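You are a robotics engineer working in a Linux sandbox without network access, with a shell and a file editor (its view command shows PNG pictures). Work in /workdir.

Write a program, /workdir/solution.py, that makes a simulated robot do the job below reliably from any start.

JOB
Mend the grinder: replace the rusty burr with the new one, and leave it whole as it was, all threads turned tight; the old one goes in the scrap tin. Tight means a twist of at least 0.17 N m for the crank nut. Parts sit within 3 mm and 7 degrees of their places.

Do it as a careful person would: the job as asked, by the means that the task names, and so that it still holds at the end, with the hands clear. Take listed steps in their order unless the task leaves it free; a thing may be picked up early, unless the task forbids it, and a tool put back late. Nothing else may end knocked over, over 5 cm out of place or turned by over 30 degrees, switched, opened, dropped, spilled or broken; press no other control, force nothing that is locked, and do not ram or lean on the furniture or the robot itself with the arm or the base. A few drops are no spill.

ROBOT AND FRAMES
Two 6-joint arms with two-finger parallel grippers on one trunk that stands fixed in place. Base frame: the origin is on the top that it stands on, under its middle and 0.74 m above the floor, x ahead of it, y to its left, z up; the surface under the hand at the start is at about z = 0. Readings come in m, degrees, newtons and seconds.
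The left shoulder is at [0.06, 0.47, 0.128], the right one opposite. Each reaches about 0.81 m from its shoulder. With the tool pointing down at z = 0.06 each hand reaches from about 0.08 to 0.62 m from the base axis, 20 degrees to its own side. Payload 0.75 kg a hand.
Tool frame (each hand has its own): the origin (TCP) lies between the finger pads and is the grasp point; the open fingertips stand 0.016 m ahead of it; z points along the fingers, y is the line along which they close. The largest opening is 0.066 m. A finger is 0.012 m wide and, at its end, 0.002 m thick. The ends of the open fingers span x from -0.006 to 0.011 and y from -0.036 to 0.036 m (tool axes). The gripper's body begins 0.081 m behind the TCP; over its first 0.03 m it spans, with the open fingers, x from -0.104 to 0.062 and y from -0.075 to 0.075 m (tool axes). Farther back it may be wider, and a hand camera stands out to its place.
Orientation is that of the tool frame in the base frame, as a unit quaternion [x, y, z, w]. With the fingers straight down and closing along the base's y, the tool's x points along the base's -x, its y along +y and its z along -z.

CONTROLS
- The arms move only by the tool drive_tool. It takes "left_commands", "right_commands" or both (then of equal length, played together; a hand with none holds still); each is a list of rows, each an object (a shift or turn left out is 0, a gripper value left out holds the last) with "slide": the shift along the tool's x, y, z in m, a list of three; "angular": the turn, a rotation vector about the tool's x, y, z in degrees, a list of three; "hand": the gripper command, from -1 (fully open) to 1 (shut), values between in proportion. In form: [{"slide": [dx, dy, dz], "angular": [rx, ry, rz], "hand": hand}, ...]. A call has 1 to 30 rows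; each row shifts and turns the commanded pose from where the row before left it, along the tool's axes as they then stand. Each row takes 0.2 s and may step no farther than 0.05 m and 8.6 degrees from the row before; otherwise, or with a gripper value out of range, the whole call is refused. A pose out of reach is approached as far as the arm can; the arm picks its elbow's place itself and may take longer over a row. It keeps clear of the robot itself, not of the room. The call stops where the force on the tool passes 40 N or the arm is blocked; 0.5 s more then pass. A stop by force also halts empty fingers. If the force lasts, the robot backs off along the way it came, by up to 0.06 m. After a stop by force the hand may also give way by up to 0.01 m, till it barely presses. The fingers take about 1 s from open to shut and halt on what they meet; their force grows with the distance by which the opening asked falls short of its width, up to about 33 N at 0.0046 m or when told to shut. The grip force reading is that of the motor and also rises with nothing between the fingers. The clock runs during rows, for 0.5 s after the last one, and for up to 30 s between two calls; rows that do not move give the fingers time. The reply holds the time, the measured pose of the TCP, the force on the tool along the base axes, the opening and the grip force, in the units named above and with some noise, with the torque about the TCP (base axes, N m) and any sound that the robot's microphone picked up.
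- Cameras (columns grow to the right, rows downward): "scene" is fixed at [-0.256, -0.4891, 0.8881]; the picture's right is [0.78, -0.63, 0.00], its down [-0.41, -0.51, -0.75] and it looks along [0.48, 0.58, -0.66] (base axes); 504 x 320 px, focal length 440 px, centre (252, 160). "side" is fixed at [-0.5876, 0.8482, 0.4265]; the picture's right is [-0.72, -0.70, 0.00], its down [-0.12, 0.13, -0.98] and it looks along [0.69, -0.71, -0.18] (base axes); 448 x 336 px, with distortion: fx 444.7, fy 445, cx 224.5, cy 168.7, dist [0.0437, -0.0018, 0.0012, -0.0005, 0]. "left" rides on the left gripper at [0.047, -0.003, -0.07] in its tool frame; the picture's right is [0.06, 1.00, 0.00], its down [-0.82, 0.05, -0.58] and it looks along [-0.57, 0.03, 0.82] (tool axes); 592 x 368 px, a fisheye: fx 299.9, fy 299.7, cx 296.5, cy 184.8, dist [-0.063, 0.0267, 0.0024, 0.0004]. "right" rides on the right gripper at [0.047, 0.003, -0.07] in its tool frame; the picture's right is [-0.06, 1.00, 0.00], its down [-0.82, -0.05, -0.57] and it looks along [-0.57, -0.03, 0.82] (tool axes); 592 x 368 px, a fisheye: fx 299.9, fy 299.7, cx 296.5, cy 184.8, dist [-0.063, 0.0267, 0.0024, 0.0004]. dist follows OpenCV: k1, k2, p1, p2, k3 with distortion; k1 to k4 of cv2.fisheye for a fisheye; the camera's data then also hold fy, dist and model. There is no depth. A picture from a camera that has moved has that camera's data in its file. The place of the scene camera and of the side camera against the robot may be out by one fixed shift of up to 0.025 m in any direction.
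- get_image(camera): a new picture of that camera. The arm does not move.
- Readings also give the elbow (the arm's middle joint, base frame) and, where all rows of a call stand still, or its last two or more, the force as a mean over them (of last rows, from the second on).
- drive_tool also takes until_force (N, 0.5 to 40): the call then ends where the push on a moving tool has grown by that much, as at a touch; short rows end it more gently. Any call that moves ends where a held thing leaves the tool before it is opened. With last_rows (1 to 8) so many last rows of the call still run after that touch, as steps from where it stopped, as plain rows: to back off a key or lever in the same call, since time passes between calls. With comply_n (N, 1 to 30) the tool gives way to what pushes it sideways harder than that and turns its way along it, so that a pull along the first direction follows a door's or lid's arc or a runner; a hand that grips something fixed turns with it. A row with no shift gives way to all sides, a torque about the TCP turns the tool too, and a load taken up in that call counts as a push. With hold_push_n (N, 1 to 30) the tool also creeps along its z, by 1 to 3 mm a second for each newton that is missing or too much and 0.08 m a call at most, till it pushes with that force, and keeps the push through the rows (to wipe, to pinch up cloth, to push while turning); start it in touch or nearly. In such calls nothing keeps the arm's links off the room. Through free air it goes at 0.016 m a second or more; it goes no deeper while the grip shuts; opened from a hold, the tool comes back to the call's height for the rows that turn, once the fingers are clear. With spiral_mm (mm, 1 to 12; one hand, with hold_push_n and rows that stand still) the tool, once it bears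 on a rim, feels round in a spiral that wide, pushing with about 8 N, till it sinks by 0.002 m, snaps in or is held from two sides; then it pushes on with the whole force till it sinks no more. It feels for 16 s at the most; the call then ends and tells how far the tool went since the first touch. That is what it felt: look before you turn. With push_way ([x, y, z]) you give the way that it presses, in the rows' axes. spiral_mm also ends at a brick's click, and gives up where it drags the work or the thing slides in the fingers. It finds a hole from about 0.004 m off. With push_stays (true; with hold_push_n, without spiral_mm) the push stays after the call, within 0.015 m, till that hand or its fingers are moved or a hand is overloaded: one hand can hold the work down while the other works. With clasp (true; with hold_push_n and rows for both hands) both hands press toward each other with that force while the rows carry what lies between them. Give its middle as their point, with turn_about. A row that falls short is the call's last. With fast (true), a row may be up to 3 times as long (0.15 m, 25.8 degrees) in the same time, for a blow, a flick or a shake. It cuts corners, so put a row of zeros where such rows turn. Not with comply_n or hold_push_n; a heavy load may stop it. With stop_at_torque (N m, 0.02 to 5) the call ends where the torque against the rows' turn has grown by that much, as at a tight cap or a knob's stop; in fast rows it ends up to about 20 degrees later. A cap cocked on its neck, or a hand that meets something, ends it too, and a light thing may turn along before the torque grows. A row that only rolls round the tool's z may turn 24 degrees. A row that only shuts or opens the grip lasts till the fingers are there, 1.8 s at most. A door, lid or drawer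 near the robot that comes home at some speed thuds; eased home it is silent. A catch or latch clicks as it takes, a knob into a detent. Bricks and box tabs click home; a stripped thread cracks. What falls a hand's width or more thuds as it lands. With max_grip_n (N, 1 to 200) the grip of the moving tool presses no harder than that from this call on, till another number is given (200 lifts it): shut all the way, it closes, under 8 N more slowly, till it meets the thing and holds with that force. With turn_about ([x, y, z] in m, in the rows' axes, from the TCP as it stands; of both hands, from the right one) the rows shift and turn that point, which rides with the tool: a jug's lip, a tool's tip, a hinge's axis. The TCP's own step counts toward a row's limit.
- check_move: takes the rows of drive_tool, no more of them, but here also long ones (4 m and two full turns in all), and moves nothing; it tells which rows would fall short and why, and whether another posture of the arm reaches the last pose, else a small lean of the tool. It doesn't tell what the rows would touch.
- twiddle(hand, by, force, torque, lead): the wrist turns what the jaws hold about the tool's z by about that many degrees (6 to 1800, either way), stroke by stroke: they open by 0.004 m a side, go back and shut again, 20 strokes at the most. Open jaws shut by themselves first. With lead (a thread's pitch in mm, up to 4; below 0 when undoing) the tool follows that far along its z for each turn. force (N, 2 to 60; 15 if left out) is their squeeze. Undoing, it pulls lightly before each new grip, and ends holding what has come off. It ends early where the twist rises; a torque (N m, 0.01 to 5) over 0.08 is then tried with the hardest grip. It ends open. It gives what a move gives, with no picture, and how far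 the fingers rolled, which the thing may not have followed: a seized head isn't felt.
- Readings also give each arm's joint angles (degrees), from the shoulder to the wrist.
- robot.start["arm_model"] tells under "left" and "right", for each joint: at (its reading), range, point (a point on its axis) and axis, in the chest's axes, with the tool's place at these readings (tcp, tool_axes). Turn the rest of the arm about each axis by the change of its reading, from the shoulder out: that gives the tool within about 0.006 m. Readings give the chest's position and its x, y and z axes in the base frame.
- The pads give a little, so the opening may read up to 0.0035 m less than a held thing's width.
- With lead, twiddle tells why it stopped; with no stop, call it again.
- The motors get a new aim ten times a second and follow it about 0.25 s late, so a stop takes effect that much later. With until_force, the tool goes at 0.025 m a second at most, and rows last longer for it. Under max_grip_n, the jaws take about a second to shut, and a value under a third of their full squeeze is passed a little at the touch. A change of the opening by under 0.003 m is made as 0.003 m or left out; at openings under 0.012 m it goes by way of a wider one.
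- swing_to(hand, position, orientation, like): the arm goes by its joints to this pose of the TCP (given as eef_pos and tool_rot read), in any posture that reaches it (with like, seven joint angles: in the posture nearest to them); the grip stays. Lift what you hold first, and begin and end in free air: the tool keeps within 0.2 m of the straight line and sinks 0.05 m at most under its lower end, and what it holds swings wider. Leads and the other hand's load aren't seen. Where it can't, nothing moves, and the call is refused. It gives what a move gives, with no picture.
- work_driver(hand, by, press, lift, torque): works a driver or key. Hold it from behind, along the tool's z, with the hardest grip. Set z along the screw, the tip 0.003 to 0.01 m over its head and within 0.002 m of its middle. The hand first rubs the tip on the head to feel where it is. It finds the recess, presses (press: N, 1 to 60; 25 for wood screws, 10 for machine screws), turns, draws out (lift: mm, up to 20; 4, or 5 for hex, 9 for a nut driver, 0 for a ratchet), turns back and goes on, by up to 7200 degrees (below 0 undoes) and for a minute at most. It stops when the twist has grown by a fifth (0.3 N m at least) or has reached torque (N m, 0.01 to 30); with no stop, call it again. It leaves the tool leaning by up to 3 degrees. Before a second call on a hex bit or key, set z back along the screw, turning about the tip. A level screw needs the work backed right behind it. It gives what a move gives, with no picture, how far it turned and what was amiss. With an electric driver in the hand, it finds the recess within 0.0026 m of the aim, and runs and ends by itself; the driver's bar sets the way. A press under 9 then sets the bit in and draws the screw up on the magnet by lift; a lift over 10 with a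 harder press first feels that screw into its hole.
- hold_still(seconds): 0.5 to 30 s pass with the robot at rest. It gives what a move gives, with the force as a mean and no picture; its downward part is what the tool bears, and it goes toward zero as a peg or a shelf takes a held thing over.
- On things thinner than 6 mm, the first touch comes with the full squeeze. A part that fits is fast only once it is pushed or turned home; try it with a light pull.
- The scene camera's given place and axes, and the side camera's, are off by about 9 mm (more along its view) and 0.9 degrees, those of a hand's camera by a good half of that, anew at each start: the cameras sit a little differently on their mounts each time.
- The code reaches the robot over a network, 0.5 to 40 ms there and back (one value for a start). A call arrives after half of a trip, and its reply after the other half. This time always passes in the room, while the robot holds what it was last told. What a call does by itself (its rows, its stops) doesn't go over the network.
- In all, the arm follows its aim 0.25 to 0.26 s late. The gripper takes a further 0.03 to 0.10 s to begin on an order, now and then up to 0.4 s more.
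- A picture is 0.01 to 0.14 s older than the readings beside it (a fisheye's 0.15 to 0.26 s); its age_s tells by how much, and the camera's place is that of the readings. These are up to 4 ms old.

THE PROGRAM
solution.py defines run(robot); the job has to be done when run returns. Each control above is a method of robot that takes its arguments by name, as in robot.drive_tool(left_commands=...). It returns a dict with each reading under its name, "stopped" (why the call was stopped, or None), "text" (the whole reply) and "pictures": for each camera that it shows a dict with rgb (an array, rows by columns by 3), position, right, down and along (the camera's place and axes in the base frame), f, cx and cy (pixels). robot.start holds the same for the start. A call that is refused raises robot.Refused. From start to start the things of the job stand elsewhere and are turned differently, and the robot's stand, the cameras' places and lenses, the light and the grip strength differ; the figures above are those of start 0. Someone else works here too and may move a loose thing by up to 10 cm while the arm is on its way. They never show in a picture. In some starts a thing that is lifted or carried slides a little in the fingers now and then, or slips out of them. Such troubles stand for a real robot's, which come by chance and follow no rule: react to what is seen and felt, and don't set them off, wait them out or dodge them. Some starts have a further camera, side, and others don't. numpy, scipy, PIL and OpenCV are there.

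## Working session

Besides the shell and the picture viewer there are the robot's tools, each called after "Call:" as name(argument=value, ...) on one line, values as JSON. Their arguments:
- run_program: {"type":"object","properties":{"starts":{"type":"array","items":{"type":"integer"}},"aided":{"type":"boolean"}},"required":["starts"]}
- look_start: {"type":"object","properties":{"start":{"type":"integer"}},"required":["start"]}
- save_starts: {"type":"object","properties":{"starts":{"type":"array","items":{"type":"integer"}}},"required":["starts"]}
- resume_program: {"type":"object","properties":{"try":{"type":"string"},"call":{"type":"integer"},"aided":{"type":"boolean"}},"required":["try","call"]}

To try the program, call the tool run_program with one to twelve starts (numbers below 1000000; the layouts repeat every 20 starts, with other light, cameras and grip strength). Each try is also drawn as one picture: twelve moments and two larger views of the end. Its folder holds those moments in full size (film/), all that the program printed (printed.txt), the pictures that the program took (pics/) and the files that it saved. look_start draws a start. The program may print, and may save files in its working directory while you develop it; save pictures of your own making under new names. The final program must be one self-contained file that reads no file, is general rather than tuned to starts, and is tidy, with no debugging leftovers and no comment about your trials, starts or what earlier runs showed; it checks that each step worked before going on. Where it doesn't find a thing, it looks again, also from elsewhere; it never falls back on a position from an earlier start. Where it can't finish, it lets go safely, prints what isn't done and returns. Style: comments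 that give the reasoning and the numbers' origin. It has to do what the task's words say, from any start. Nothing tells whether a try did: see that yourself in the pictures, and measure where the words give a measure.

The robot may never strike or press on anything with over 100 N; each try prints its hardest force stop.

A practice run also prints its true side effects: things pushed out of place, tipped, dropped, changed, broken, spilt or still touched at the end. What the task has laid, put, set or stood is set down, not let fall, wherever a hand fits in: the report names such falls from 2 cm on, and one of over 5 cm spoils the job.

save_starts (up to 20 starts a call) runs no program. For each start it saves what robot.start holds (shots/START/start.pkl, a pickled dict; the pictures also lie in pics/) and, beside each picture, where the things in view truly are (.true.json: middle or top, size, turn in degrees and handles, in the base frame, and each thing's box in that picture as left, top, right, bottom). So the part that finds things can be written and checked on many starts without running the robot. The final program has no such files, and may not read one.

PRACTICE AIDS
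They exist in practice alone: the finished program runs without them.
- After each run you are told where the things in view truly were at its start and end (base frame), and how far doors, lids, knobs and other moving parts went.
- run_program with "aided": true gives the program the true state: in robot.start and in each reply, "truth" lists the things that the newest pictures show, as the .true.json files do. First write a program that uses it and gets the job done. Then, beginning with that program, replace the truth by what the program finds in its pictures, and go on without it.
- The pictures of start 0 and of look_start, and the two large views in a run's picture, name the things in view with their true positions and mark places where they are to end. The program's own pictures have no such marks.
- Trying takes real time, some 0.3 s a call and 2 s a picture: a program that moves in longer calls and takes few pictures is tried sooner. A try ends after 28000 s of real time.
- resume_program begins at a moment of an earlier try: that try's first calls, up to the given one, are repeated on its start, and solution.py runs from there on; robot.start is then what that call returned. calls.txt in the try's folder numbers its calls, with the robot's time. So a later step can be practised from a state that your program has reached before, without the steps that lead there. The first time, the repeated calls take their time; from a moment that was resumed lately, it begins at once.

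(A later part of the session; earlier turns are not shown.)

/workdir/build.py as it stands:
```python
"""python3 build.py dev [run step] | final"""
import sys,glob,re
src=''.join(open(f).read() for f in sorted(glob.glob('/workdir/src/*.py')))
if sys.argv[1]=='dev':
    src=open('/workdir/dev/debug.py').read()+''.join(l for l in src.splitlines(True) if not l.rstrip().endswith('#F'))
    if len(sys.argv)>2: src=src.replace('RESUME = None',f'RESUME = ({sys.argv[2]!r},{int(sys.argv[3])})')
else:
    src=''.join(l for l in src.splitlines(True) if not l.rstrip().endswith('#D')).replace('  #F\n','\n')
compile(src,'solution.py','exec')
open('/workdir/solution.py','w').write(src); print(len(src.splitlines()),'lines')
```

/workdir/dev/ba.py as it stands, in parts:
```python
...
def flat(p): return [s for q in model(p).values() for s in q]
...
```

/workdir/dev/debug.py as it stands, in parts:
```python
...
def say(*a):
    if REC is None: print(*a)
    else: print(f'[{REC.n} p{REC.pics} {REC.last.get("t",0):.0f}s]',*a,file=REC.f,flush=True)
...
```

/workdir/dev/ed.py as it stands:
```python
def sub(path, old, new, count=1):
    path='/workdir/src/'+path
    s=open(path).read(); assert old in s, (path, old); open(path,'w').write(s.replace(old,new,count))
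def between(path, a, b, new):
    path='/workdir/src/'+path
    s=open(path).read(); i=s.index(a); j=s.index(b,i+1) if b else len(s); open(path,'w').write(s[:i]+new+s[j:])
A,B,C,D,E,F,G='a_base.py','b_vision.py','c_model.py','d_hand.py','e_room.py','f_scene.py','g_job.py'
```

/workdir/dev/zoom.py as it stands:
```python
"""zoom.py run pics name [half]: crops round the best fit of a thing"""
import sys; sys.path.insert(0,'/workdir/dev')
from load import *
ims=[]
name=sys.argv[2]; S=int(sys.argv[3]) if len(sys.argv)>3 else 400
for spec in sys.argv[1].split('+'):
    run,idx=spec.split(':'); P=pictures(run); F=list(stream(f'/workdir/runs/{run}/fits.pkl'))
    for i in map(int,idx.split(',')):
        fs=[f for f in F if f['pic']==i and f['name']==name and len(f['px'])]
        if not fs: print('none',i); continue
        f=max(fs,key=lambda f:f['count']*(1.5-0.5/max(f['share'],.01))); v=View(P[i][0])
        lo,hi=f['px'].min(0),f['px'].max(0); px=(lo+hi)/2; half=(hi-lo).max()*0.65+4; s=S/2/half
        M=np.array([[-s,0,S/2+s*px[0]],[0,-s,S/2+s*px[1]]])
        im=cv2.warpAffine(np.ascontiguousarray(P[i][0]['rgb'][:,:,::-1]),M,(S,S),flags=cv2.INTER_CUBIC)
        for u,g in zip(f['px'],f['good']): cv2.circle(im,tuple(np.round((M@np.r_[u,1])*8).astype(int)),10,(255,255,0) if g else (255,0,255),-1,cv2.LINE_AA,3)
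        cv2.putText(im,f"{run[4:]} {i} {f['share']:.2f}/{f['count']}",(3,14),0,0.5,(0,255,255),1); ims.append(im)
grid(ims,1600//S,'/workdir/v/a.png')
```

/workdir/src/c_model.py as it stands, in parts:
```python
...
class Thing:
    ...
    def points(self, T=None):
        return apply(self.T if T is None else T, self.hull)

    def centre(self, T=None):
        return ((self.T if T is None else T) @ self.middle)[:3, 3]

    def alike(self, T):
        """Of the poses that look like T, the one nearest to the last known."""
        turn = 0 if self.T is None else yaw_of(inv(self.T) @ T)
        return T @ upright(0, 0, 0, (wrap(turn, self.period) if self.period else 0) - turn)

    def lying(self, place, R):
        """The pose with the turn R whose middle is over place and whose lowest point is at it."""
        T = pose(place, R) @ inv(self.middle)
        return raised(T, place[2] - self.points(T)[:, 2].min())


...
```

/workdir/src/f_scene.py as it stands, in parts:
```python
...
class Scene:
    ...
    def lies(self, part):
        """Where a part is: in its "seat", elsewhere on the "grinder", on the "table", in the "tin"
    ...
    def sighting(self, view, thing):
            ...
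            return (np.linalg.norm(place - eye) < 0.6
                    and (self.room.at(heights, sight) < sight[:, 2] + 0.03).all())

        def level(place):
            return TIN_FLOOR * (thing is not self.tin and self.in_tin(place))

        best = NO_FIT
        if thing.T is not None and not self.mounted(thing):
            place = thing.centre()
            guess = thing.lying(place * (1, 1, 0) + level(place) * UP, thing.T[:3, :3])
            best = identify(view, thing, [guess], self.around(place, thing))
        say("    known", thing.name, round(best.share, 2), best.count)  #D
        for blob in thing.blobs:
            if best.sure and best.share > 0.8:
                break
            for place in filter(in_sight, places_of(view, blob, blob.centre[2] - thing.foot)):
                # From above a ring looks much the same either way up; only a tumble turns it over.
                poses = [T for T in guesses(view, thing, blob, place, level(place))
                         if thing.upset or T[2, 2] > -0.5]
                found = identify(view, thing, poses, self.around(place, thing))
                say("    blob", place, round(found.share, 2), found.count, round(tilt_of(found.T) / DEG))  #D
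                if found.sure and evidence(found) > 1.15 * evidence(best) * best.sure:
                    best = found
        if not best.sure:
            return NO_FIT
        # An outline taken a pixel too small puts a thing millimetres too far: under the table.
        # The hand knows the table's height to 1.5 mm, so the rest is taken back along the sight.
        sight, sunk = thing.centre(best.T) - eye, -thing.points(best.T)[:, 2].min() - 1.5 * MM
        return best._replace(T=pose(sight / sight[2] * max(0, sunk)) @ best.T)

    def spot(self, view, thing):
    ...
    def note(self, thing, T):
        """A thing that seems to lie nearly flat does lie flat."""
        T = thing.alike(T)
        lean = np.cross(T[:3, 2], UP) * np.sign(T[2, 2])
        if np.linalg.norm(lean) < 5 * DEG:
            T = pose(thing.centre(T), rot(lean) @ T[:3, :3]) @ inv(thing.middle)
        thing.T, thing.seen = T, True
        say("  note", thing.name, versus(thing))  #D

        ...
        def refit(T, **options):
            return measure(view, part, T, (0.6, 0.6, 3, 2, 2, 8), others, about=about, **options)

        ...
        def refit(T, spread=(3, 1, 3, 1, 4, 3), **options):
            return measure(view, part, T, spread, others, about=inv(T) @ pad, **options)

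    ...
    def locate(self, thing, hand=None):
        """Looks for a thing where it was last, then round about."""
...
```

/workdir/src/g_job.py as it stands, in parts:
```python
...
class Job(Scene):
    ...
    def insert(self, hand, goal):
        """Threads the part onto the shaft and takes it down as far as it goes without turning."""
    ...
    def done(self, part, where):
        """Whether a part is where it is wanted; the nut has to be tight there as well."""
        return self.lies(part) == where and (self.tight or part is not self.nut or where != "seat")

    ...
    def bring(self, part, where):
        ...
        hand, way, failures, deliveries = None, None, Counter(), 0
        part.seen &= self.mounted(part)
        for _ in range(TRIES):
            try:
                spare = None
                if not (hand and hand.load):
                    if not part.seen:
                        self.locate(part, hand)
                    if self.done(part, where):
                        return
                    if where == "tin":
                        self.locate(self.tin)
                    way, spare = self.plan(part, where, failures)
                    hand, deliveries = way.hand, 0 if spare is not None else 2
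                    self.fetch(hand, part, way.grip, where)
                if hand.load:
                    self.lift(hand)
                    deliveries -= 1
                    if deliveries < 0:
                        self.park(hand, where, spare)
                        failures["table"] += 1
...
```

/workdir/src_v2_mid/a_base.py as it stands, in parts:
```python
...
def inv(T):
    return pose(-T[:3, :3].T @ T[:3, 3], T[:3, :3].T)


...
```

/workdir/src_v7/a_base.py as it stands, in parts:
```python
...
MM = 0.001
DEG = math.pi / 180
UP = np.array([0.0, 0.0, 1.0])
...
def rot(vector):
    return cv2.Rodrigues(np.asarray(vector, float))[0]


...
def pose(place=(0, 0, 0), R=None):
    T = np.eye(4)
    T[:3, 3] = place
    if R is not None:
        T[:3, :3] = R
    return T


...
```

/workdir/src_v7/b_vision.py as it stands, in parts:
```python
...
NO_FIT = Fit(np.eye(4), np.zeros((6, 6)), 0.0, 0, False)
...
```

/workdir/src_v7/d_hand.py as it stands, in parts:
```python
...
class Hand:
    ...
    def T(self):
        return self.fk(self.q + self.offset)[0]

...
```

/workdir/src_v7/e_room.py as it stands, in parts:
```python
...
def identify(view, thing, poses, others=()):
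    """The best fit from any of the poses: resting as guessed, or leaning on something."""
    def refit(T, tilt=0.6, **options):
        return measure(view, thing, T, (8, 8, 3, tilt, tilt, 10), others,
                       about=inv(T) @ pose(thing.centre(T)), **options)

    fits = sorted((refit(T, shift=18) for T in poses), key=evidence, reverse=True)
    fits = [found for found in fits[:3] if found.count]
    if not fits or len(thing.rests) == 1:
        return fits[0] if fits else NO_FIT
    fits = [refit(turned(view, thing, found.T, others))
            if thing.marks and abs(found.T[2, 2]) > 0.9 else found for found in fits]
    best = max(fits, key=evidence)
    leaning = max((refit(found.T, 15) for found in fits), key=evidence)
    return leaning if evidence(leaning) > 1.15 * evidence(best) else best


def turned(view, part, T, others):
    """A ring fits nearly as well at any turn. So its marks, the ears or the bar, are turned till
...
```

```bash
cd /workdir && python3 dev/zoom.py 035_start87:50,51,52,53,55,56,62,63 "crank" 400; sed -n 207,229p runs/035_start87/out.txt | cut -c1-120; sed -n '/tighten\|bite at 0/,$p' runs/035_start87/out.txt | tail -22 | cut -c1-150
```

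```text
[310 p45 525s]   over gate [ 2.18  0.79 63.45 -0.85  0.05 -0.05] at [250.7 -48.2 201.5] yaw 0.1 tilt 0.8
[312 p45 530s]     creep [ 0.18  0.4  62.95 -0.01 -0.06 -0.05] 1.2 [ 4.4  8.3 -0.5]
[313 p45 531s]     creep [-0.19  0.05 60.29 -0.1  -0.04 -0.03] 0.0 [5.2 9.1 0.6]
[314 p45 532s]     creep [-0.18  0.25 59.92 -0.04 -0.05 -0.04] 0.6 [ 3.5  7.4 -1. ]
[315 p45 533s]     creep [ 0.33  1.   59.03  0.17 -0.25  0.45] 1.7 [4.6 9.1 0.5]
[316 p45 533s]     creep [-0.19  0.02 55.21 -0.16 -0.07  0.45] 0.0 [ 5.4 10.7  0.5]
[317 p45 534s]     creep [-0.43  0.11 52.69 -0.17 -0.06  0.4 ] 0.0 [5.5 9.8 0. ]
[318 p45 535s]     creep [-0.4  -0.08 50.88 -0.17 -0.08  0.37] 0.0 [5.2 9.4 0.2]
[319 p45 536s]     creep [ 0.13  0.43 50.01 -0.04 -0.22 -0.11] 1.1 [ 5.3  8.6 -1.8]
[320 p45 536s]     creep [ 0.15  0.44 46.59 -0.02 -0.22 -0.18] 0.0 [ 6.7  9.2 -0.5]
[321 p45 537s]     creep [ 0.46  0.97 46.41  0.18 -0.38  0.19] 1.8 [ 4.6  7.7 -0.7]
[322 p45 538s]     creep [ 0.23  0.24 44.41  0.03 -0.29  0.16] 0.0 [ 4.4  8.3 -0.5]
[323 p45 538s]     creep [ 0.15  0.17 44.32  0.01 -0.28  0.17] 0.9 [5.2 7.4 0.7]
[324 p45 539s]     creep [ 0.25  0.35 41.42  0.07 -0.32  0.13] 0.0 [ 4.   8.6 -0.5]
[325 p45 540s]     creep [ 0.25  0.34 40.1   0.09 -0.34  0.11] 0.0 [ 5.   7.8 -0.4]
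[326 p45 540s]     creep [-0.19  0.35 37.5   0.08 -0.31  0.08] 0.0 [ 4.9  7.5 -0.6]
[328 p45 543s]     creep [-0.12  0.64 27.62  1.15 -0.17 -0.  ] 2.0 [-0.6  0.8 13.4]
[329 p45 544s]     creep [-0.12  0.62 27.65  1.25 -0.2   0.04] 4.0 [-2.2 -2.3 11.1]
[330 p45 544s]     creep [-0.11  0.61 27.65  1.54 -0.39  0.04] 6.0 [-1.7  0.4 15.3]
[331 p45 545s]     creep [-0.21  0.56 27.68  1.76 -0.48 -0.01] 8.1 [-1.4  1.1 17.2]
[332 p45 546s]     creep [-0.2   0.59 27.59  1.92 -0.59  0.  ] 10.0 [-2.4 -1.5 16.6]
[333 p45 546s]     creep [-0.18  0.58 27.59  1.93 -0.6   0.07] 12.0 [-0.7 -1.1 20.3]
[333 p45 546s] SETBACK the hopper does not go on
[608 p68 946s]   bite at 0.2 [ -0.24   0.28 202.91] 0.0238
[609 p68 950s]   stopped: stopped in row 14 (right hand): the torque grew by the amount asked; the commanded pose is now the measured on
[610 p68 951s]   stroke 161 63 -0.01 0.0238
[616 p68 957s]   bite at 0.0 [ -0.55   0.48 200.53] 0.0238
[626 p68 968s]   not tight 0.1 [0.   0.16 0.2  0.2  0.19 0.22 0.14 0.16 0.09 0.1  0.03] 0.0235
[630 p68 972s]   bite at 0.0 [ -0.64  -0.12 200.58] 0.0238
[640 p68 983s]   not tight 0.1 [0.   0.25 0.17 0.14 0.16 0.14 0.07 0.05 0.17 0.22 0.25] 0.0232
[645 p68 988s]   bite at 0.0 [ -0.42   0.1  200.93] 0.0238
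[653 p68 997s]   tight 0.1 [0.   0.14 0.09 0.05 0.09 0.09 0.25 0.26 0.3 ] 0.0232
[659 p69 1005s]   calibrate right [ 0.57  0.65  0.78  0.16 -0.06  0.01] 0.89 279
[659 p69 1005s]   mounted crank nut [-0.15  0.28 -0.33  0.88  0.13  0.  ] 0.97 at [248.1 -48.2 187.7] yaw -154.4 tilt 0.6
[659 p69 1005s] ===== see that all is in its place
[659 p69 1005s] checkpoint 9 call 659
[661 p70 1006s]   calibrate right [-0.35 -0.09  0.11  0.16 -0.42  0.47] 0.98 113
[661 p70 1006s]   mounted hopper [ 1.36  0.53 -0.4   0.07 -0.67 -0.74] 0.89 at [249.6 -48.1 137.6] yaw -0.5 tilt 0.7
[663 p71 1008s]   calibrate right [ 0.25  0.15  0.26 -0.05  0.18 -0.3 ] 0.89 290
[663 p71 1008s]   mounted crank [-0.35 -0.43 -0.3   1.18 -0.24 -0.6 ] 0.75 at [247.9 -91.9 187.8] yaw -0.4 tilt 1.2
[666 p72 1011s]   calibrate right [ 0.1   0.16 -0.09 -0.12  0.27 -0.25] 0.86 291
[666 p72 1011s]   mounted crank nut [0.   0.18 0.33 1.68 0.76 0.  ] 0.89 at [248.2 -48.4 188.3] yaw -154.4 tilt 1.3
[669 p73 1017s]     known rusty burr 0.89 131
[669 p73 1017s]   note rusty burr at [ 391.7 -253.5   12.7] yaw -59.4 tilt 0.0
[670 p73 1021s] END 0 1021.3
```

View /workdir/v/a.png

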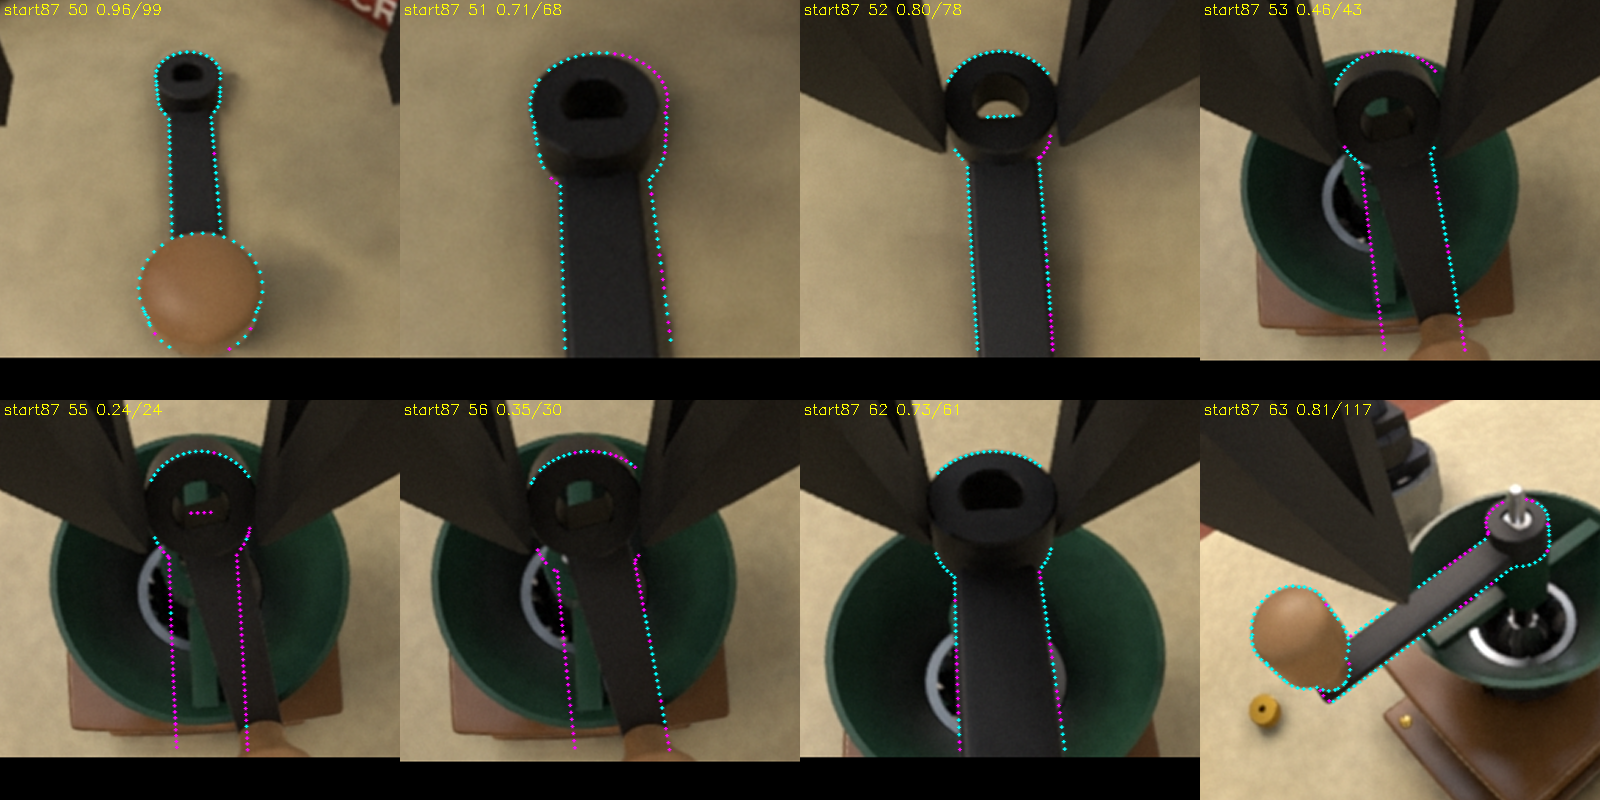

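```bash
cd /workdir && python3 - <<'EOF'
import sys; sys.path.insert(0,'dev')
from ed import *
sub(E,'''    """The best fit from any of the poses: resting as guessed, or leaning on something."""''',
'''    """The best fit from any of the poses: resting as guessed or, after a tumble, leaning."""''')
sub(E,'''    if not fits or len(thing.rests) == 1:
        return fits[0] if fits else NO_FIT
    fits = [refit(turned(view, thing, found.T, others))
            if thing.marks and abs(found.T[2, 2]) > 0.9 else found for found in fits]
    best = max(fits, key=evidence)
''','''    fits = [refit(turned(view, thing, found.T, others))
            if thing.marks and abs(found.T[2, 2]) > 0.9 else found for found in fits]
    best = max(fits, key=evidence, default=NO_FIT)
    if not (fits and thing.upset and len(thing.rests) > 1):
        return best
''')
sub(F,'''        # An outline taken a pixel too small puts a thing millimetres too far: under the table.
        # The hand knows the table's height to 1.5 mm, so the rest is taken back along the sight.
        sight, sunk = thing.centre(best.T) - eye, -thing.points(best.T)[:, 2].min() - 1.5 * MM
        return best._replace(T=pose(sight / sight[2] * max(0, sunk)) @ best.T)
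''','''        # An outline that is a pixel off in size puts a thing millimetres too far or too near. The
        # hand knows the table's height to 1.5 mm, so the rest is taken back along the sight; but
        # what has tumbled may lie on top of something.
        place, lowest = thing.centre(best.T), thing.points(best.T)[:, 2].min()
        likely = np.clip(lowest, -1.5 * MM, math.inf if thing.upset else level(place) + 1.5 * MM)
        shift = (place - eye) * (likely - lowest) / (place - eye)[2]
        return best._replace(T=pose(shift) @ best.T)
''')
EOF
grep -h "note " runs/035_*/out.txt | grep "tilt 0.0" | awk '{for(i=1;i<=NF;i++) if($i=="note"){n=$(i+1)" "$(i+2)}; split($0,a,"at \\["); split(a[2],b,"\\]"); split(b[1],c," "); print n, c[3]}' | sed 's/ at / /' | sort | awk '{k=$1; if(NF==3)k=$1" "$2; v=$NF; n[k]++; s[k]+=v; if(!(k in mx)||v>mx[k])mx[k]=v; if(!(k in mn)||v<mn[k])mn[k]=v} END{for(k in n)print k,n[k],s[k]/n[k],mn[k],mx[k]}'; grep -h "note " runs/035_*/out.txt | grep -v "tilt 0.0" | cut -c1-100
```

```text
scrap tin 38 15.1974 11.6 17.8
rusty burr 30 13.4433 9.6 17.2
hopper 51 30.0902 29.5 31.5
crank nut 43 5.67674 5.5 6.7
new burr 51 10.0588 9.5 12.7
crank 56 18.8732 18.3 20.6
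[425 p53 597s]   note crank nut at [330.8 137.3   6.4] yaw 24.0 tilt 8.2
[429 p54 602s]   note crank nut at [329.5 139.    6.4] yaw 24.0 tilt 8.0
[432 p55 606s]   note crank nut at [330.4 138.5   6.3] yaw 24.0 tilt 7.8
[316 p45 514s]   note hopper at [296.5 460.7  38.2] yaw 85.1 tilt 64.1
[324 p47 531s]   note hopper at [298.2 460.1  38.2] yaw 85.5 tilt 64.4
[327 p48 534s]   note hopper at [297.1 460.6  38.5] yaw 84.8 tilt 64.9
[486 p59 685s]   note crank nut at [229.6 239.3   6.7] yaw 51.2 tilt 10.6
[490 p60 690s]   note crank nut at [229.5 241.6   6.6] yaw 51.2 tilt 10.5
[433 p51 643s]   note crank at [ 230.3 -259.6   31.3] yaw -39.5 tilt 7.4
```

```bash
cd /workdir && python3 - <<'EOF'
import sys; sys.path.insert(0,'dev')
from ed import *
sub(C,'''    def lying(self, place, R):''','''    def levelled(self, T):
        """A thing that seems to lie nearly flat does lie flat, the more so if it never tumbled."""
        lean = np.cross(T[:3, 2], UP) * np.sign(T[2, 2])
        if np.linalg.norm(lean) > (5 if self.upset else 20) * DEG:
            return T
        return pose(self.centre(T), rot(lean) @ T[:3, :3]) @ inv(self.middle)

    def lying(self, place, R):''')
sub(F,'''            place = thing.centre()
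            guess = thing.lying(place * (1, 1, 0) + level(place) * UP, thing.T[:3, :3])
''','''            place, R = thing.centre(), thing.levelled(thing.T)[:3, :3]
            guess = thing.lying(place * (1, 1, 0) + level(place) * UP, R)
''')
between(F,'''        """A thing that seems to lie nearly flat does lie flat."""''','''        say("  note"''','''        thing.T, thing.seen = thing.levelled(thing.alike(T)), True
''')
EOF
sed -n '/def sighting/,/def spot_mounted/p' src/f_scene.py
```

```text
    def sighting(self, view, thing):
        """The best fit of a thing on the table or in the tin: as it was, else anyhow."""
        heights, eye = self.room.heights([self.body]), view.T[:3, 3]

        def in_sight(place):
            sight = np.linspace(place, eye, 60)
            return (np.linalg.norm(place - eye) < 0.6
                    and (self.room.at(heights, sight) < sight[:, 2] + 0.03).all())

        def level(place):
            return TIN_FLOOR * (thing is not self.tin and self.in_tin(place))

        best = NO_FIT
        if thing.T is not None and not self.mounted(thing):
            place, R = thing.centre(), thing.levelled(thing.T)[:3, :3]
            guess = thing.lying(place * (1, 1, 0) + level(place) * UP, R)
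            best = identify(view, thing, [guess], self.around(place, thing))
        say("    known", thing.name, round(best.share, 2), best.count)  #D
        for blob in thing.blobs:
            if best.sure and best.share > 0.8:
                break
            for place in filter(in_sight, places_of(view, blob, blob.centre[2] - thing.foot)):
                # From above a ring looks much the same either way up; only a tumble turns it over.
                poses = [T for T in guesses(view, thing, blob, place, level(place))
                         if thing.upset or T[2, 2] > -0.5]
                found = identify(view, thing, poses, self.around(place, thing))
                say("    blob", place, round(found.share, 2), found.count, round(tilt_of(found.T) / DEG))  #D
                if found.sure and evidence(found) > 1.15 * evidence(best) * best.sure:
                    best = found
        if not best.sure:
            return NO_FIT
        # An outline that is a pixel off in size puts a thing millimetres too far or too near. The
        # hand knows the table's height to 1.5 mm, so the rest is taken back along the sight; but
        # what has tumbled may lie on top of something.
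        place, lowest = thing.centre(best.T), thing.points(best.T)[:, 2].min()
        likely = np.clip(lowest, -1.5 * MM, math.inf if thing.upset else level(place) + 1.5 * MM)
        shift = (place - eye) * (likely - lowest) / (place - eye)[2]
        return best._replace(T=pose(shift) @ best.T)

    def spot(self, view, thing):
        """Notes where a picture shows a loose thing; tells whether it does."""
        found = self.sighting(view, thing)
        if found.count:
            self.note(thing, found.T)
        return found.count > 0

    def note(self, thing, T):
        thing.T, thing.seen = thing.levelled(thing.alike(T)), True
        say("  note", thing.name, versus(thing))  #D

    def spot_mounted(self, view, part):
```

```bash
cd /workdir && python3 - <<'EOF'
import sys; sys.path.insert(0,'dev')
from ed import *
sub(G,'''                    if self.done(part, where):
                        return
                    if where == "tin":
                        self.locate(self.tin)
''','''                    if where == "tin" and not self.done(part, where):
                        self.locate(self.tin)
                    if self.done(part, where):
                        return
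''')
sub(F,'''    def note(self, thing, T):
''','''    def note(self, thing, T):
        """Takes a fitted pose as the place where a loose thing lies."""
''')
EOF
python3 build.py dev
```

```text
2216 lines
```

Call:
run_program(starts=[89,90,91,93,94,95,96,99,103,107,117,118])

```text
start 89: the program ran to its end; ended at 837 s after 534 calls; force stops 0; side effects: none; picture: runs/036_start89/film.png
truly, at the start (base frame, m): new burr middle [0.225, 0.262, 0.011], turned 99.0 degrees; grinder hopper middle [0.245, 0.0, 0.138], turned -90.0 degrees; grinder crank middle [0.245, -0.042, 0.189], turned -90.0 degrees; crank nut middle [0.245, 0.0, 0.188], turned -90.0 degrees; rusty burr middle [0.245, 0.0, 0.108], turned -90.0 degrees; scrap tin top [0.32, -0.222, 0.004], turned -79.0 degrees; scrap tin middle [0.32, -0.222, 0.013], turned -79.0 degrees
truly, at the end (base frame, m): new burr middle [0.245, -0.001, 0.108], turned 91.0 degrees; grinder hopper middle [0.245, 0.0, 0.138], turned -90.0 degrees; grinder crank middle [0.245, -0.042, 0.189], turned -90.0 degrees; crank nut middle [0.245, 0.0, 0.189], turned -3.0 degrees; rusty burr middle [0.32, -0.221, 0.015], turned -151.0 degrees; scrap tin top [0.32, -0.222, 0.004], turned -79.0 degrees; scrap tin middle [0.32, -0.222, 0.013], turned -79.0 degrees
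truly, parts that move: grinder drawer slides from 0 (shut) to 65 (open) mm: 0 at the start, 0 to 0 on the way, 0 at the end
The grinder is mended; its crank nut is turned to 0.33 N m.

start 90: the program ran to its end; ended at 679 s after 417 calls; force stops 1, the hardest at 58 N; side effects: none; picture: runs/036_start90/film.png
truly, at the start (base frame, m): new burr middle [0.238, 0.152, 0.011], turned -138.0 degrees; grinder hopper middle [0.245, 0.0, 0.138], turned -90.0 degrees; grinder crank middle [0.245, -0.042, 0.189], turned -90.0 degrees; crank nut middle [0.245, 0.0, 0.188], turned -90.0 degrees; rusty burr middle [0.245, 0.0, 0.108], turned -90.0 degrees; scrap tin top [0.344, -0.18, 0.004], turned -114.0 degrees; grinder drawer middle [0.227, 0.0, 0.028], slid to 0.0 (shut 0.0, open 0.065); scrap tin middle [0.344, -0.18, 0.013], turned -114.0 degrees; leaflet middle [0.609, 0.132, 0.133], turned -92.0 degrees
truly, at the end (base frame, m): new burr middle [0.245, -0.001, 0.108], turned -91.0 degrees; grinder hopper middle [0.245, 0.0, 0.138], turned -90.0 degrees; grinder crank middle [0.099, -0.248, 0.009], turned 59.0 degrees; crank nut middle [0.139, -0.158, 0.007], turned 17.0 degrees; rusty burr middle [0.347, -0.18, 0.015], turned -121.0 degrees; scrap tin top [0.344, -0.18, 0.004], turned -114.0 degrees; scrap tin middle [0.344, -0.18, 0.013], turned -114.0 degrees
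truly, parts that move: grinder drawer slides from 0 (shut) to 65 (open) mm: 0 at the start, 0 to 0 on the way, 0 at the end
Trying again: the crank slipped out of the fingers.
Trying again: the rusty burr slipped out of the fingers.
Trying again: the new burr slipped out of the fingers.
Trying again: the right arm stopped in row 4 (right hand): the force on the tool passed its limit at 58 N (the readings are from after the stop); the commanded pose is now the measured one.
Stopped: neither hand can move the crank from where it lies. Not done: put the crank back; screw the crank nut tight; see that all is in its place.

start 91: the program ran to its end; ended at 852 s after 589 calls; force stops 0; side effects: none; picture: runs/036_start91/film.png
truly, at the start (base frame, m): new burr middle [0.219, 0.198, 0.011], turned -88.0 degrees; grinder hopper middle [0.295, 0.05, 0.138], turned -90.0 degrees; grinder crank middle [0.295, 0.008, 0.189], turned -90.0 degrees; crank nut middle [0.295, 0.05, 0.188], turned -90.0 degrees; rusty burr middle [0.295, 0.05, 0.108], turned -90.0 degrees; scrap tin top [0.404, -0.145, 0.004], turned -123.0 degrees; grinder drawer middle [0.277, 0.05, 0.028], slid to 0.0 (shut 0.0, open 0.065); leaflet middle [0.532, 0.181, 0.133], turned -99.0 degrees
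truly, at the end (base frame, m): new burr middle [0.294, 0.049, 0.108], turned -90.0 degrees; grinder hopper middle [0.295, 0.05, 0.138], turned -90.0 degrees; grinder crank middle [0.295, 0.008, 0.189], turned -90.0 degrees; crank nut middle [0.295, 0.05, 0.189], turned -10.0 degrees; rusty burr middle [0.404, -0.145, 0.015], turned -179.0 degrees; scrap tin top [0.404, -0.145, 0.004], turned -123.0 degrees; leaflet middle [0.532, 0.181, 0.133], turned -99.0 degrees
truly, parts that move: grinder drawer slides from 0 (shut) to 65 (open) mm: 0 at the start, 0 to 0 on the way, 0 at the end
Trying again: the hopper does not go on.
The grinder is mended; its crank nut is turned to 0.29 N m.

start 93: the program ran to its end; ended at 882 s after 603 calls; force stops 0; side effects: none; picture: runs/036_start93/film.png
truly, at the start (base frame, m): new burr middle [0.354, 0.114, 0.011], turned 16.0 degrees; grinder hopper middle [0.245, 0.0, 0.138], turned -90.0 degrees; grinder crank middle [0.245, -0.042, 0.189], turned -90.0 degrees; crank nut middle [0.245, 0.0, 0.188], turned -90.0 degrees; rusty burr middle [0.245, 0.0, 0.108], turned -90.0 degrees; scrap tin top [0.298, -0.256, 0.004], turned -54.0 degrees; scrap tin middle [0.298, -0.256, 0.013], turned -54.0 degrees; grinder drawer middle [0.227, 0.0, 0.028], slid to 0.0 (shut 0.0, open 0.065); leaflet middle [0.587, -0.075, 0.133], turned -93.0 degrees
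truly, at the end (base frame, m): new burr middle [0.245, 0.0, 0.108], turned 91.0 degrees; grinder hopper middle [0.245, 0.0, 0.138], turned -88.0 degrees; grinder crank middle [0.245, -0.042, 0.189], turned -90.0 degrees; crank nut middle [0.245, 0.0, 0.189], turned -43.0 degrees; rusty burr middle [0.299, -0.256, 0.015], turned -120.0 degrees; scrap tin top [0.298, -0.256, 0.004], turned -54.0 degrees; scrap tin middle [0.298, -0.256, 0.013], turned -54.0 degrees
truly, parts that move: grinder drawer slides from 0 (shut) to 65 (open) mm: 0 at the start, 0 to 0 on the way, 0 at the end
The grinder is mended; its crank nut is turned to 0.28 N m.

start 94: the program ran to its end; ended at 843 s after 541 calls; force stops 0; side effects: none; picture: runs/036_start94/film.png
truly, at the start (base frame, m): new burr middle [0.19, 0.18, 0.011], turned -51.0 degrees; grinder hopper middle [0.295, 0.05, 0.138], turned -90.0 degrees; grinder crank middle [0.295, 0.008, 0.189], turned -90.0 degrees; crank nut middle [0.295, 0.05, 0.188], turned -90.0 degrees; rusty burr middle [0.295, 0.05, 0.108], turned -90.0 degrees; scrap tin top [0.23, -0.226, 0.004], turned -70.0 degrees; scrap tin middle [0.23, -0.226, 0.013], turned -70.0 degrees
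truly, at the end (base frame, m): new burr middle [0.296, 0.051, 0.108], turned -89.0 degrees; grinder hopper middle [0.295, 0.05, 0.138], turned -90.0 degrees; grinder crank middle [0.295, 0.008, 0.189], turned -90.0 degrees; crank nut middle [0.295, 0.05, 0.189], turned -20.0 degrees; rusty burr middle [0.23, -0.224, 0.015], turned -119.0 degrees; scrap tin top [0.23, -0.226, 0.004], turned -70.0 degrees; scrap tin middle [0.23, -0.226, 0.013], turned -70.0 degrees
truly, parts that move: grinder drawer slides from 0 (shut) to 65 (open) mm: 0 at the start, 0 to 0 on the way, 0 at the end
Trying again: the crank does not lie as it did.
The grinder is mended; its crank nut is turned to 0.28 N m.

start 95: the program ran to its end; ended at 867 s after 570 calls; force stops 0; side effects: none; picture: runs/036_start95/film.png
truly, at the start (base frame, m): new burr middle [0.309, 0.208, 0.011], turned -171.0 degrees; grinder hopper middle [0.295, 0.05, 0.138], turned -90.0 degrees; grinder crank middle [0.295, 0.008, 0.189], turned -90.0 degrees; crank nut middle [0.295, 0.05, 0.188], turned -90.0 degrees; rusty burr middle [0.295, 0.05, 0.108], turned -90.0 degrees; scrap tin top [0.288, -0.215, 0.004], turned -114.0 degrees; grinder drawer middle [0.277, 0.05, 0.028], slid to 0.0 (shut 0.0, open 0.065); scrap tin middle [0.288, -0.215, 0.013], turned -114.0 degrees; leaflet middle [0.563, 0.08, 0.133], turned -80.0 degrees
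truly, at the end (base frame, m): new burr middle [0.296, 0.049, 0.108], turned -90.0 degrees; grinder hopper middle [0.295, 0.05, 0.138], turned -90.0 degrees; grinder crank middle [0.295, 0.008, 0.189], turned -91.0 degrees; crank nut middle [0.295, 0.05, 0.189], turned -1.0 degrees; rusty burr middle [0.291, -0.211, 0.015], turned -122.0 degrees; scrap tin top [0.288, -0.215, 0.004], turned -114.0 degrees; scrap tin middle [0.288, -0.215, 0.013], turned -114.0 degrees
truly, parts that move: grinder drawer slides from 0 (shut) to 65 (open) mm: 0 at the start, 0 to 0 on the way, 0 at the end
The grinder is mended; its crank nut is turned to 0.29 N m.

start 96: the program ran to its end; ended at 868 s after 564 calls; force stops 0; side effects: none; picture: runs/036_start96/film.png
truly, at the start (base frame, m): new burr middle [0.063, 0.24, 0.011], turned -167.0 degrees; grinder hopper middle [0.295, 0.05, 0.138], turned -90.0 degrees; grinder crank middle [0.295, 0.008, 0.189], turned -90.0 degrees; crank nut middle [0.295, 0.05, 0.188], turned -90.0 degrees; rusty burr middle [0.295, 0.05, 0.108], turned -90.0 degrees; scrap tin top [0.238, -0.222, 0.004], turned -111.0 degrees; scrap tin middle [0.238, -0.222, 0.013], turned -111.0 degrees
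truly, at the end (base frame, m): new burr middle [0.295, 0.05, 0.108], turned -90.0 degrees; grinder hopper middle [0.295, 0.051, 0.138], turned -89.0 degrees; grinder crank middle [0.295, 0.008, 0.189], turned -91.0 degrees; crank nut middle [0.295, 0.05, 0.189], turned -14.0 degrees; rusty burr middle [0.235, -0.222, 0.015], turned -120.0 degrees; scrap tin top [0.238, -0.222, 0.004], turned -111.0 degrees; scrap tin middle [0.238, -0.222, 0.013], turned -111.0 degrees
truly, parts that move: grinder drawer slides from 0 (shut) to 65 (open) mm: 0 at the start, 0 to 0 on the way, 0 at the end
The grinder is mended; its crank nut is turned to 0.26 N m.

start 99: the program ran to its end; ended at 869 s after 573 calls; force stops 0; side effects: none; picture: runs/036_start99/film.png
truly, at the start (base frame, m): new burr middle [0.339, 0.164, 0.011], turned 141.0 degrees; grinder hopper middle [0.245, 0.0, 0.138], turned -90.0 degrees; grinder crank middle [0.245, -0.042, 0.189], turned -90.0 degrees; crank nut middle [0.245, 0.0, 0.188], turned -90.0 degrees; rusty burr middle [0.245, 0.0, 0.108], turned -90.0 degrees; scrap tin top [0.262, -0.284, 0.004], turned -72.0 degrees; scrap tin middle [0.262, -0.284, 0.013], turned -72.0 degrees; grinder drawer middle [0.227, 0.0, 0.028], slid to 0.0 (shut 0.0, open 0.065); leaflet middle [0.551, 0.006, 0.133], turned -72.0 degrees
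truly, at the end (base frame, m): new burr middle [0.245, 0.0, 0.108], turned 90.0 degrees; grinder hopper middle [0.245, 0.0, 0.138], turned -94.0 degrees; grinder crank middle [0.245, -0.042, 0.189], turned -91.0 degrees; crank nut middle [0.245, 0.0, 0.189], turned -43.0 degrees; rusty burr middle [0.263, -0.284, 0.015], turned -150.0 degrees; scrap tin top [0.262, -0.284, 0.004], turned -72.0 degrees; scrap tin middle [0.262, -0.284, 0.013], turned -72.0 degrees
truly, parts that move: grinder drawer slides from 0 (shut) to 65 (open) mm: 0 at the start, 0 to 0 on the way, 0 at the end
The grinder is mended; its crank nut is turned to 0.27 N m.

start 103: the program ran to its end; ended at 596 s after 334 calls; force stops 0; side effects: none; picture: runs/036_start103/film.png
truly, at the start (base frame, m): new burr middle [0.124, -0.052, 0.011], turned -66.0 degrees; grinder hopper middle [0.195, 0.1, 0.138], turned -90.0 degrees; grinder crank middle [0.195, 0.058, 0.189], turned -90.0 degrees; crank nut middle [0.195, 0.1, 0.188], turned -90.0 degrees; rusty burr middle [0.195, 0.1, 0.108], turned -90.0 degrees; scrap tin top [0.121, -0.204, 0.004], turned -119.0 degrees; leaflet middle [0.402, -0.009, 0.133], turned -91.0 degrees; grinder drawer middle [0.177, 0.1, 0.028], slid to 0.0 (shut 0.0, open 0.065)
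truly, at the end (base frame, m): new burr middle [0.125, -0.045, 0.025], turned -94.0 degrees; grinder hopper middle [0.355, 0.334, 0.031], turned -25.0 degrees; grinder crank middle [0.07, 0.216, 0.02], turned -118.0 degrees; crank nut middle [0.231, 0.276, 0.007], turned 28.0 degrees; rusty burr middle [0.119, -0.203, 0.015], turned -92.0 degrees; scrap tin top [0.121, -0.204, 0.004], turned -119.0 degrees; scrap tin middle [0.121, -0.204, 0.013], turned -119.0 degrees
truly, parts that move: grinder drawer slides from 0 (shut) to 65 (open) mm: 0 at the start, 0 to 0 on the way, 0 at the end
Trying again: the new burr slipped out of the fingers.
Stopped: the new burr is not to be found. Not done: seat the new burr; put the hopper back; put the crank back; screw the crank nut tight; see that all is in its place.

start 107: the program ran to its end; ended at 848 s after 550 calls; force stops 0; side effects: none; picture: runs/036_start107/film.png
truly, at the start (base frame, m): new burr middle [0.385, 0.011, 0.011], turned -174.0 degrees; grinder hopper middle [0.245, -0.05, 0.138], turned -90.0 degrees; grinder crank middle [0.245, -0.092, 0.189], turned -90.0 degrees; crank nut middle [0.245, -0.05, 0.188], turned -90.0 degrees; rusty burr middle [0.245, -0.05, 0.108], turned -90.0 degrees; scrap tin top [0.388, -0.254, 0.004], turned -89.0 degrees; scrap tin middle [0.388, -0.254, 0.013], turned -89.0 degrees; grinder drawer middle [0.227, -0.05, 0.028], slid to 0.0 (shut 0.0, open 0.065)
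truly, at the end (base frame, m): new burr middle [0.245, -0.05, 0.108], turned -90.0 degrees; grinder hopper middle [0.245, -0.05, 0.138], turned -90.0 degrees; grinder crank middle [0.245, -0.092, 0.189], turned -91.0 degrees; crank nut middle [0.245, -0.05, 0.189], turned -37.0 degrees; rusty burr middle [0.389, -0.254, 0.015], turned -150.0 degrees; scrap tin top [0.388, -0.254, 0.004], turned -89.0 degrees; scrap tin middle [0.388, -0.254, 0.013], turned -89.0 degrees
truly, parts that move: grinder drawer slides from 0 (shut) to 65 (open) mm: 0 at the start, 0 to 0 on the way, 0 at the end
Trying again: the hopper does not go on.
The grinder is mended; its crank nut is turned to 0.28 N m.

start 117: the program ran to its end; ended at 909 s after 639 calls; force stops 0; side effects: none; picture: runs/036_start117/film.png
truly, at the start (base frame, m): new burr middle [0.239, 0.185, 0.011], turned -93.0 degrees; grinder hopper middle [0.295, -0.05, 0.138], turned -90.0 degrees; grinder crank middle [0.295, -0.092, 0.189], turned -90.0 degrees; crank nut middle [0.295, -0.05, 0.188], turned -90.0 degrees; rusty burr middle [0.295, -0.05, 0.108], turned -90.0 degrees; scrap tin top [0.252, -0.255, 0.004], turned -81.0 degrees; scrap tin middle [0.252, -0.255, 0.013], turned -81.0 degrees; grinder drawer middle [0.277, -0.05, 0.028], slid to 0.0 (shut 0.0, open 0.065); leaflet middle [0.589, -0.028, 0.133], turned -103.0 degrees
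truly, at the end (base frame, m): new burr middle [0.296, -0.05, 0.108], turned -90.0 degrees; grinder hopper middle [0.295, -0.05, 0.138], turned -88.0 degrees; grinder crank middle [0.295, -0.092, 0.189], turned -90.0 degrees; crank nut middle [0.295, -0.05, 0.189], turned -35.0 degrees; rusty burr middle [0.253, -0.256, 0.015], turned -121.0 degrees; scrap tin top [0.252, -0.255, 0.004], turned -81.0 degrees; scrap tin middle [0.252, -0.255, 0.013], turned -81.0 degrees
truly, parts that move: grinder drawer slides from 0 (shut) to 65 (open) mm: 0 at the start, 0 to 0 on the way, 0 at the end
The grinder is mended; its crank nut is turned to 0.28 N m.

start 118: the program ran to its end; ended at 945 s after 656 calls; force stops 0; side effects: none; picture: runs/036_start118/film.png
truly, at the start (base frame, m): new burr middle [0.099, 0.261, 0.011], turned -103.0 degrees; grinder hopper middle [0.295, 0.15, 0.138], turned -90.0 degrees; grinder crank middle [0.295, 0.108, 0.189], turned -90.0 degrees; crank nut middle [0.295, 0.15, 0.188], turned -90.0 degrees; rusty burr middle [0.295, 0.15, 0.108], turned -90.0 degrees; scrap tin top [0.347, -0.196, 0.004], turned -122.0 degrees; grinder drawer middle [0.277, 0.15, 0.028], slid to 0.0 (shut 0.0, open 0.065); leaflet middle [0.509, 0.141, 0.133], turned -102.0 degrees; scrap tin middle [0.347, -0.196, 0.013], turned -122.0 degrees
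truly, at the end (base frame, m): new burr middle [0.296, 0.15, 0.108], turned -90.0 degrees; grinder hopper middle [0.295, 0.15, 0.138], turned -90.0 degrees; grinder crank middle [0.295, 0.108, 0.189], turned -91.0 degrees; crank nut middle [0.295, 0.15, 0.189], turned -19.0 degrees; rusty burr middle [0.345, -0.194, 0.015], turned -120.0 degrees; scrap tin top [0.347, -0.195, 0.004], turned -122.0 degrees; scrap tin middle [0.347, -0.195, 0.013], turned -122.0 degrees; grinder drawer middle [0.277, 0.15, 0.028], slid to 0.0 (shut 0.0, open 0.065)
truly, parts that move: grinder drawer slides from 0 (shut) to 65 (open) mm: 0 at the start, 0 to 0 on the way, 0 at the end
The grinder is mended; its crank nut is turned to 0.29 N m.
```

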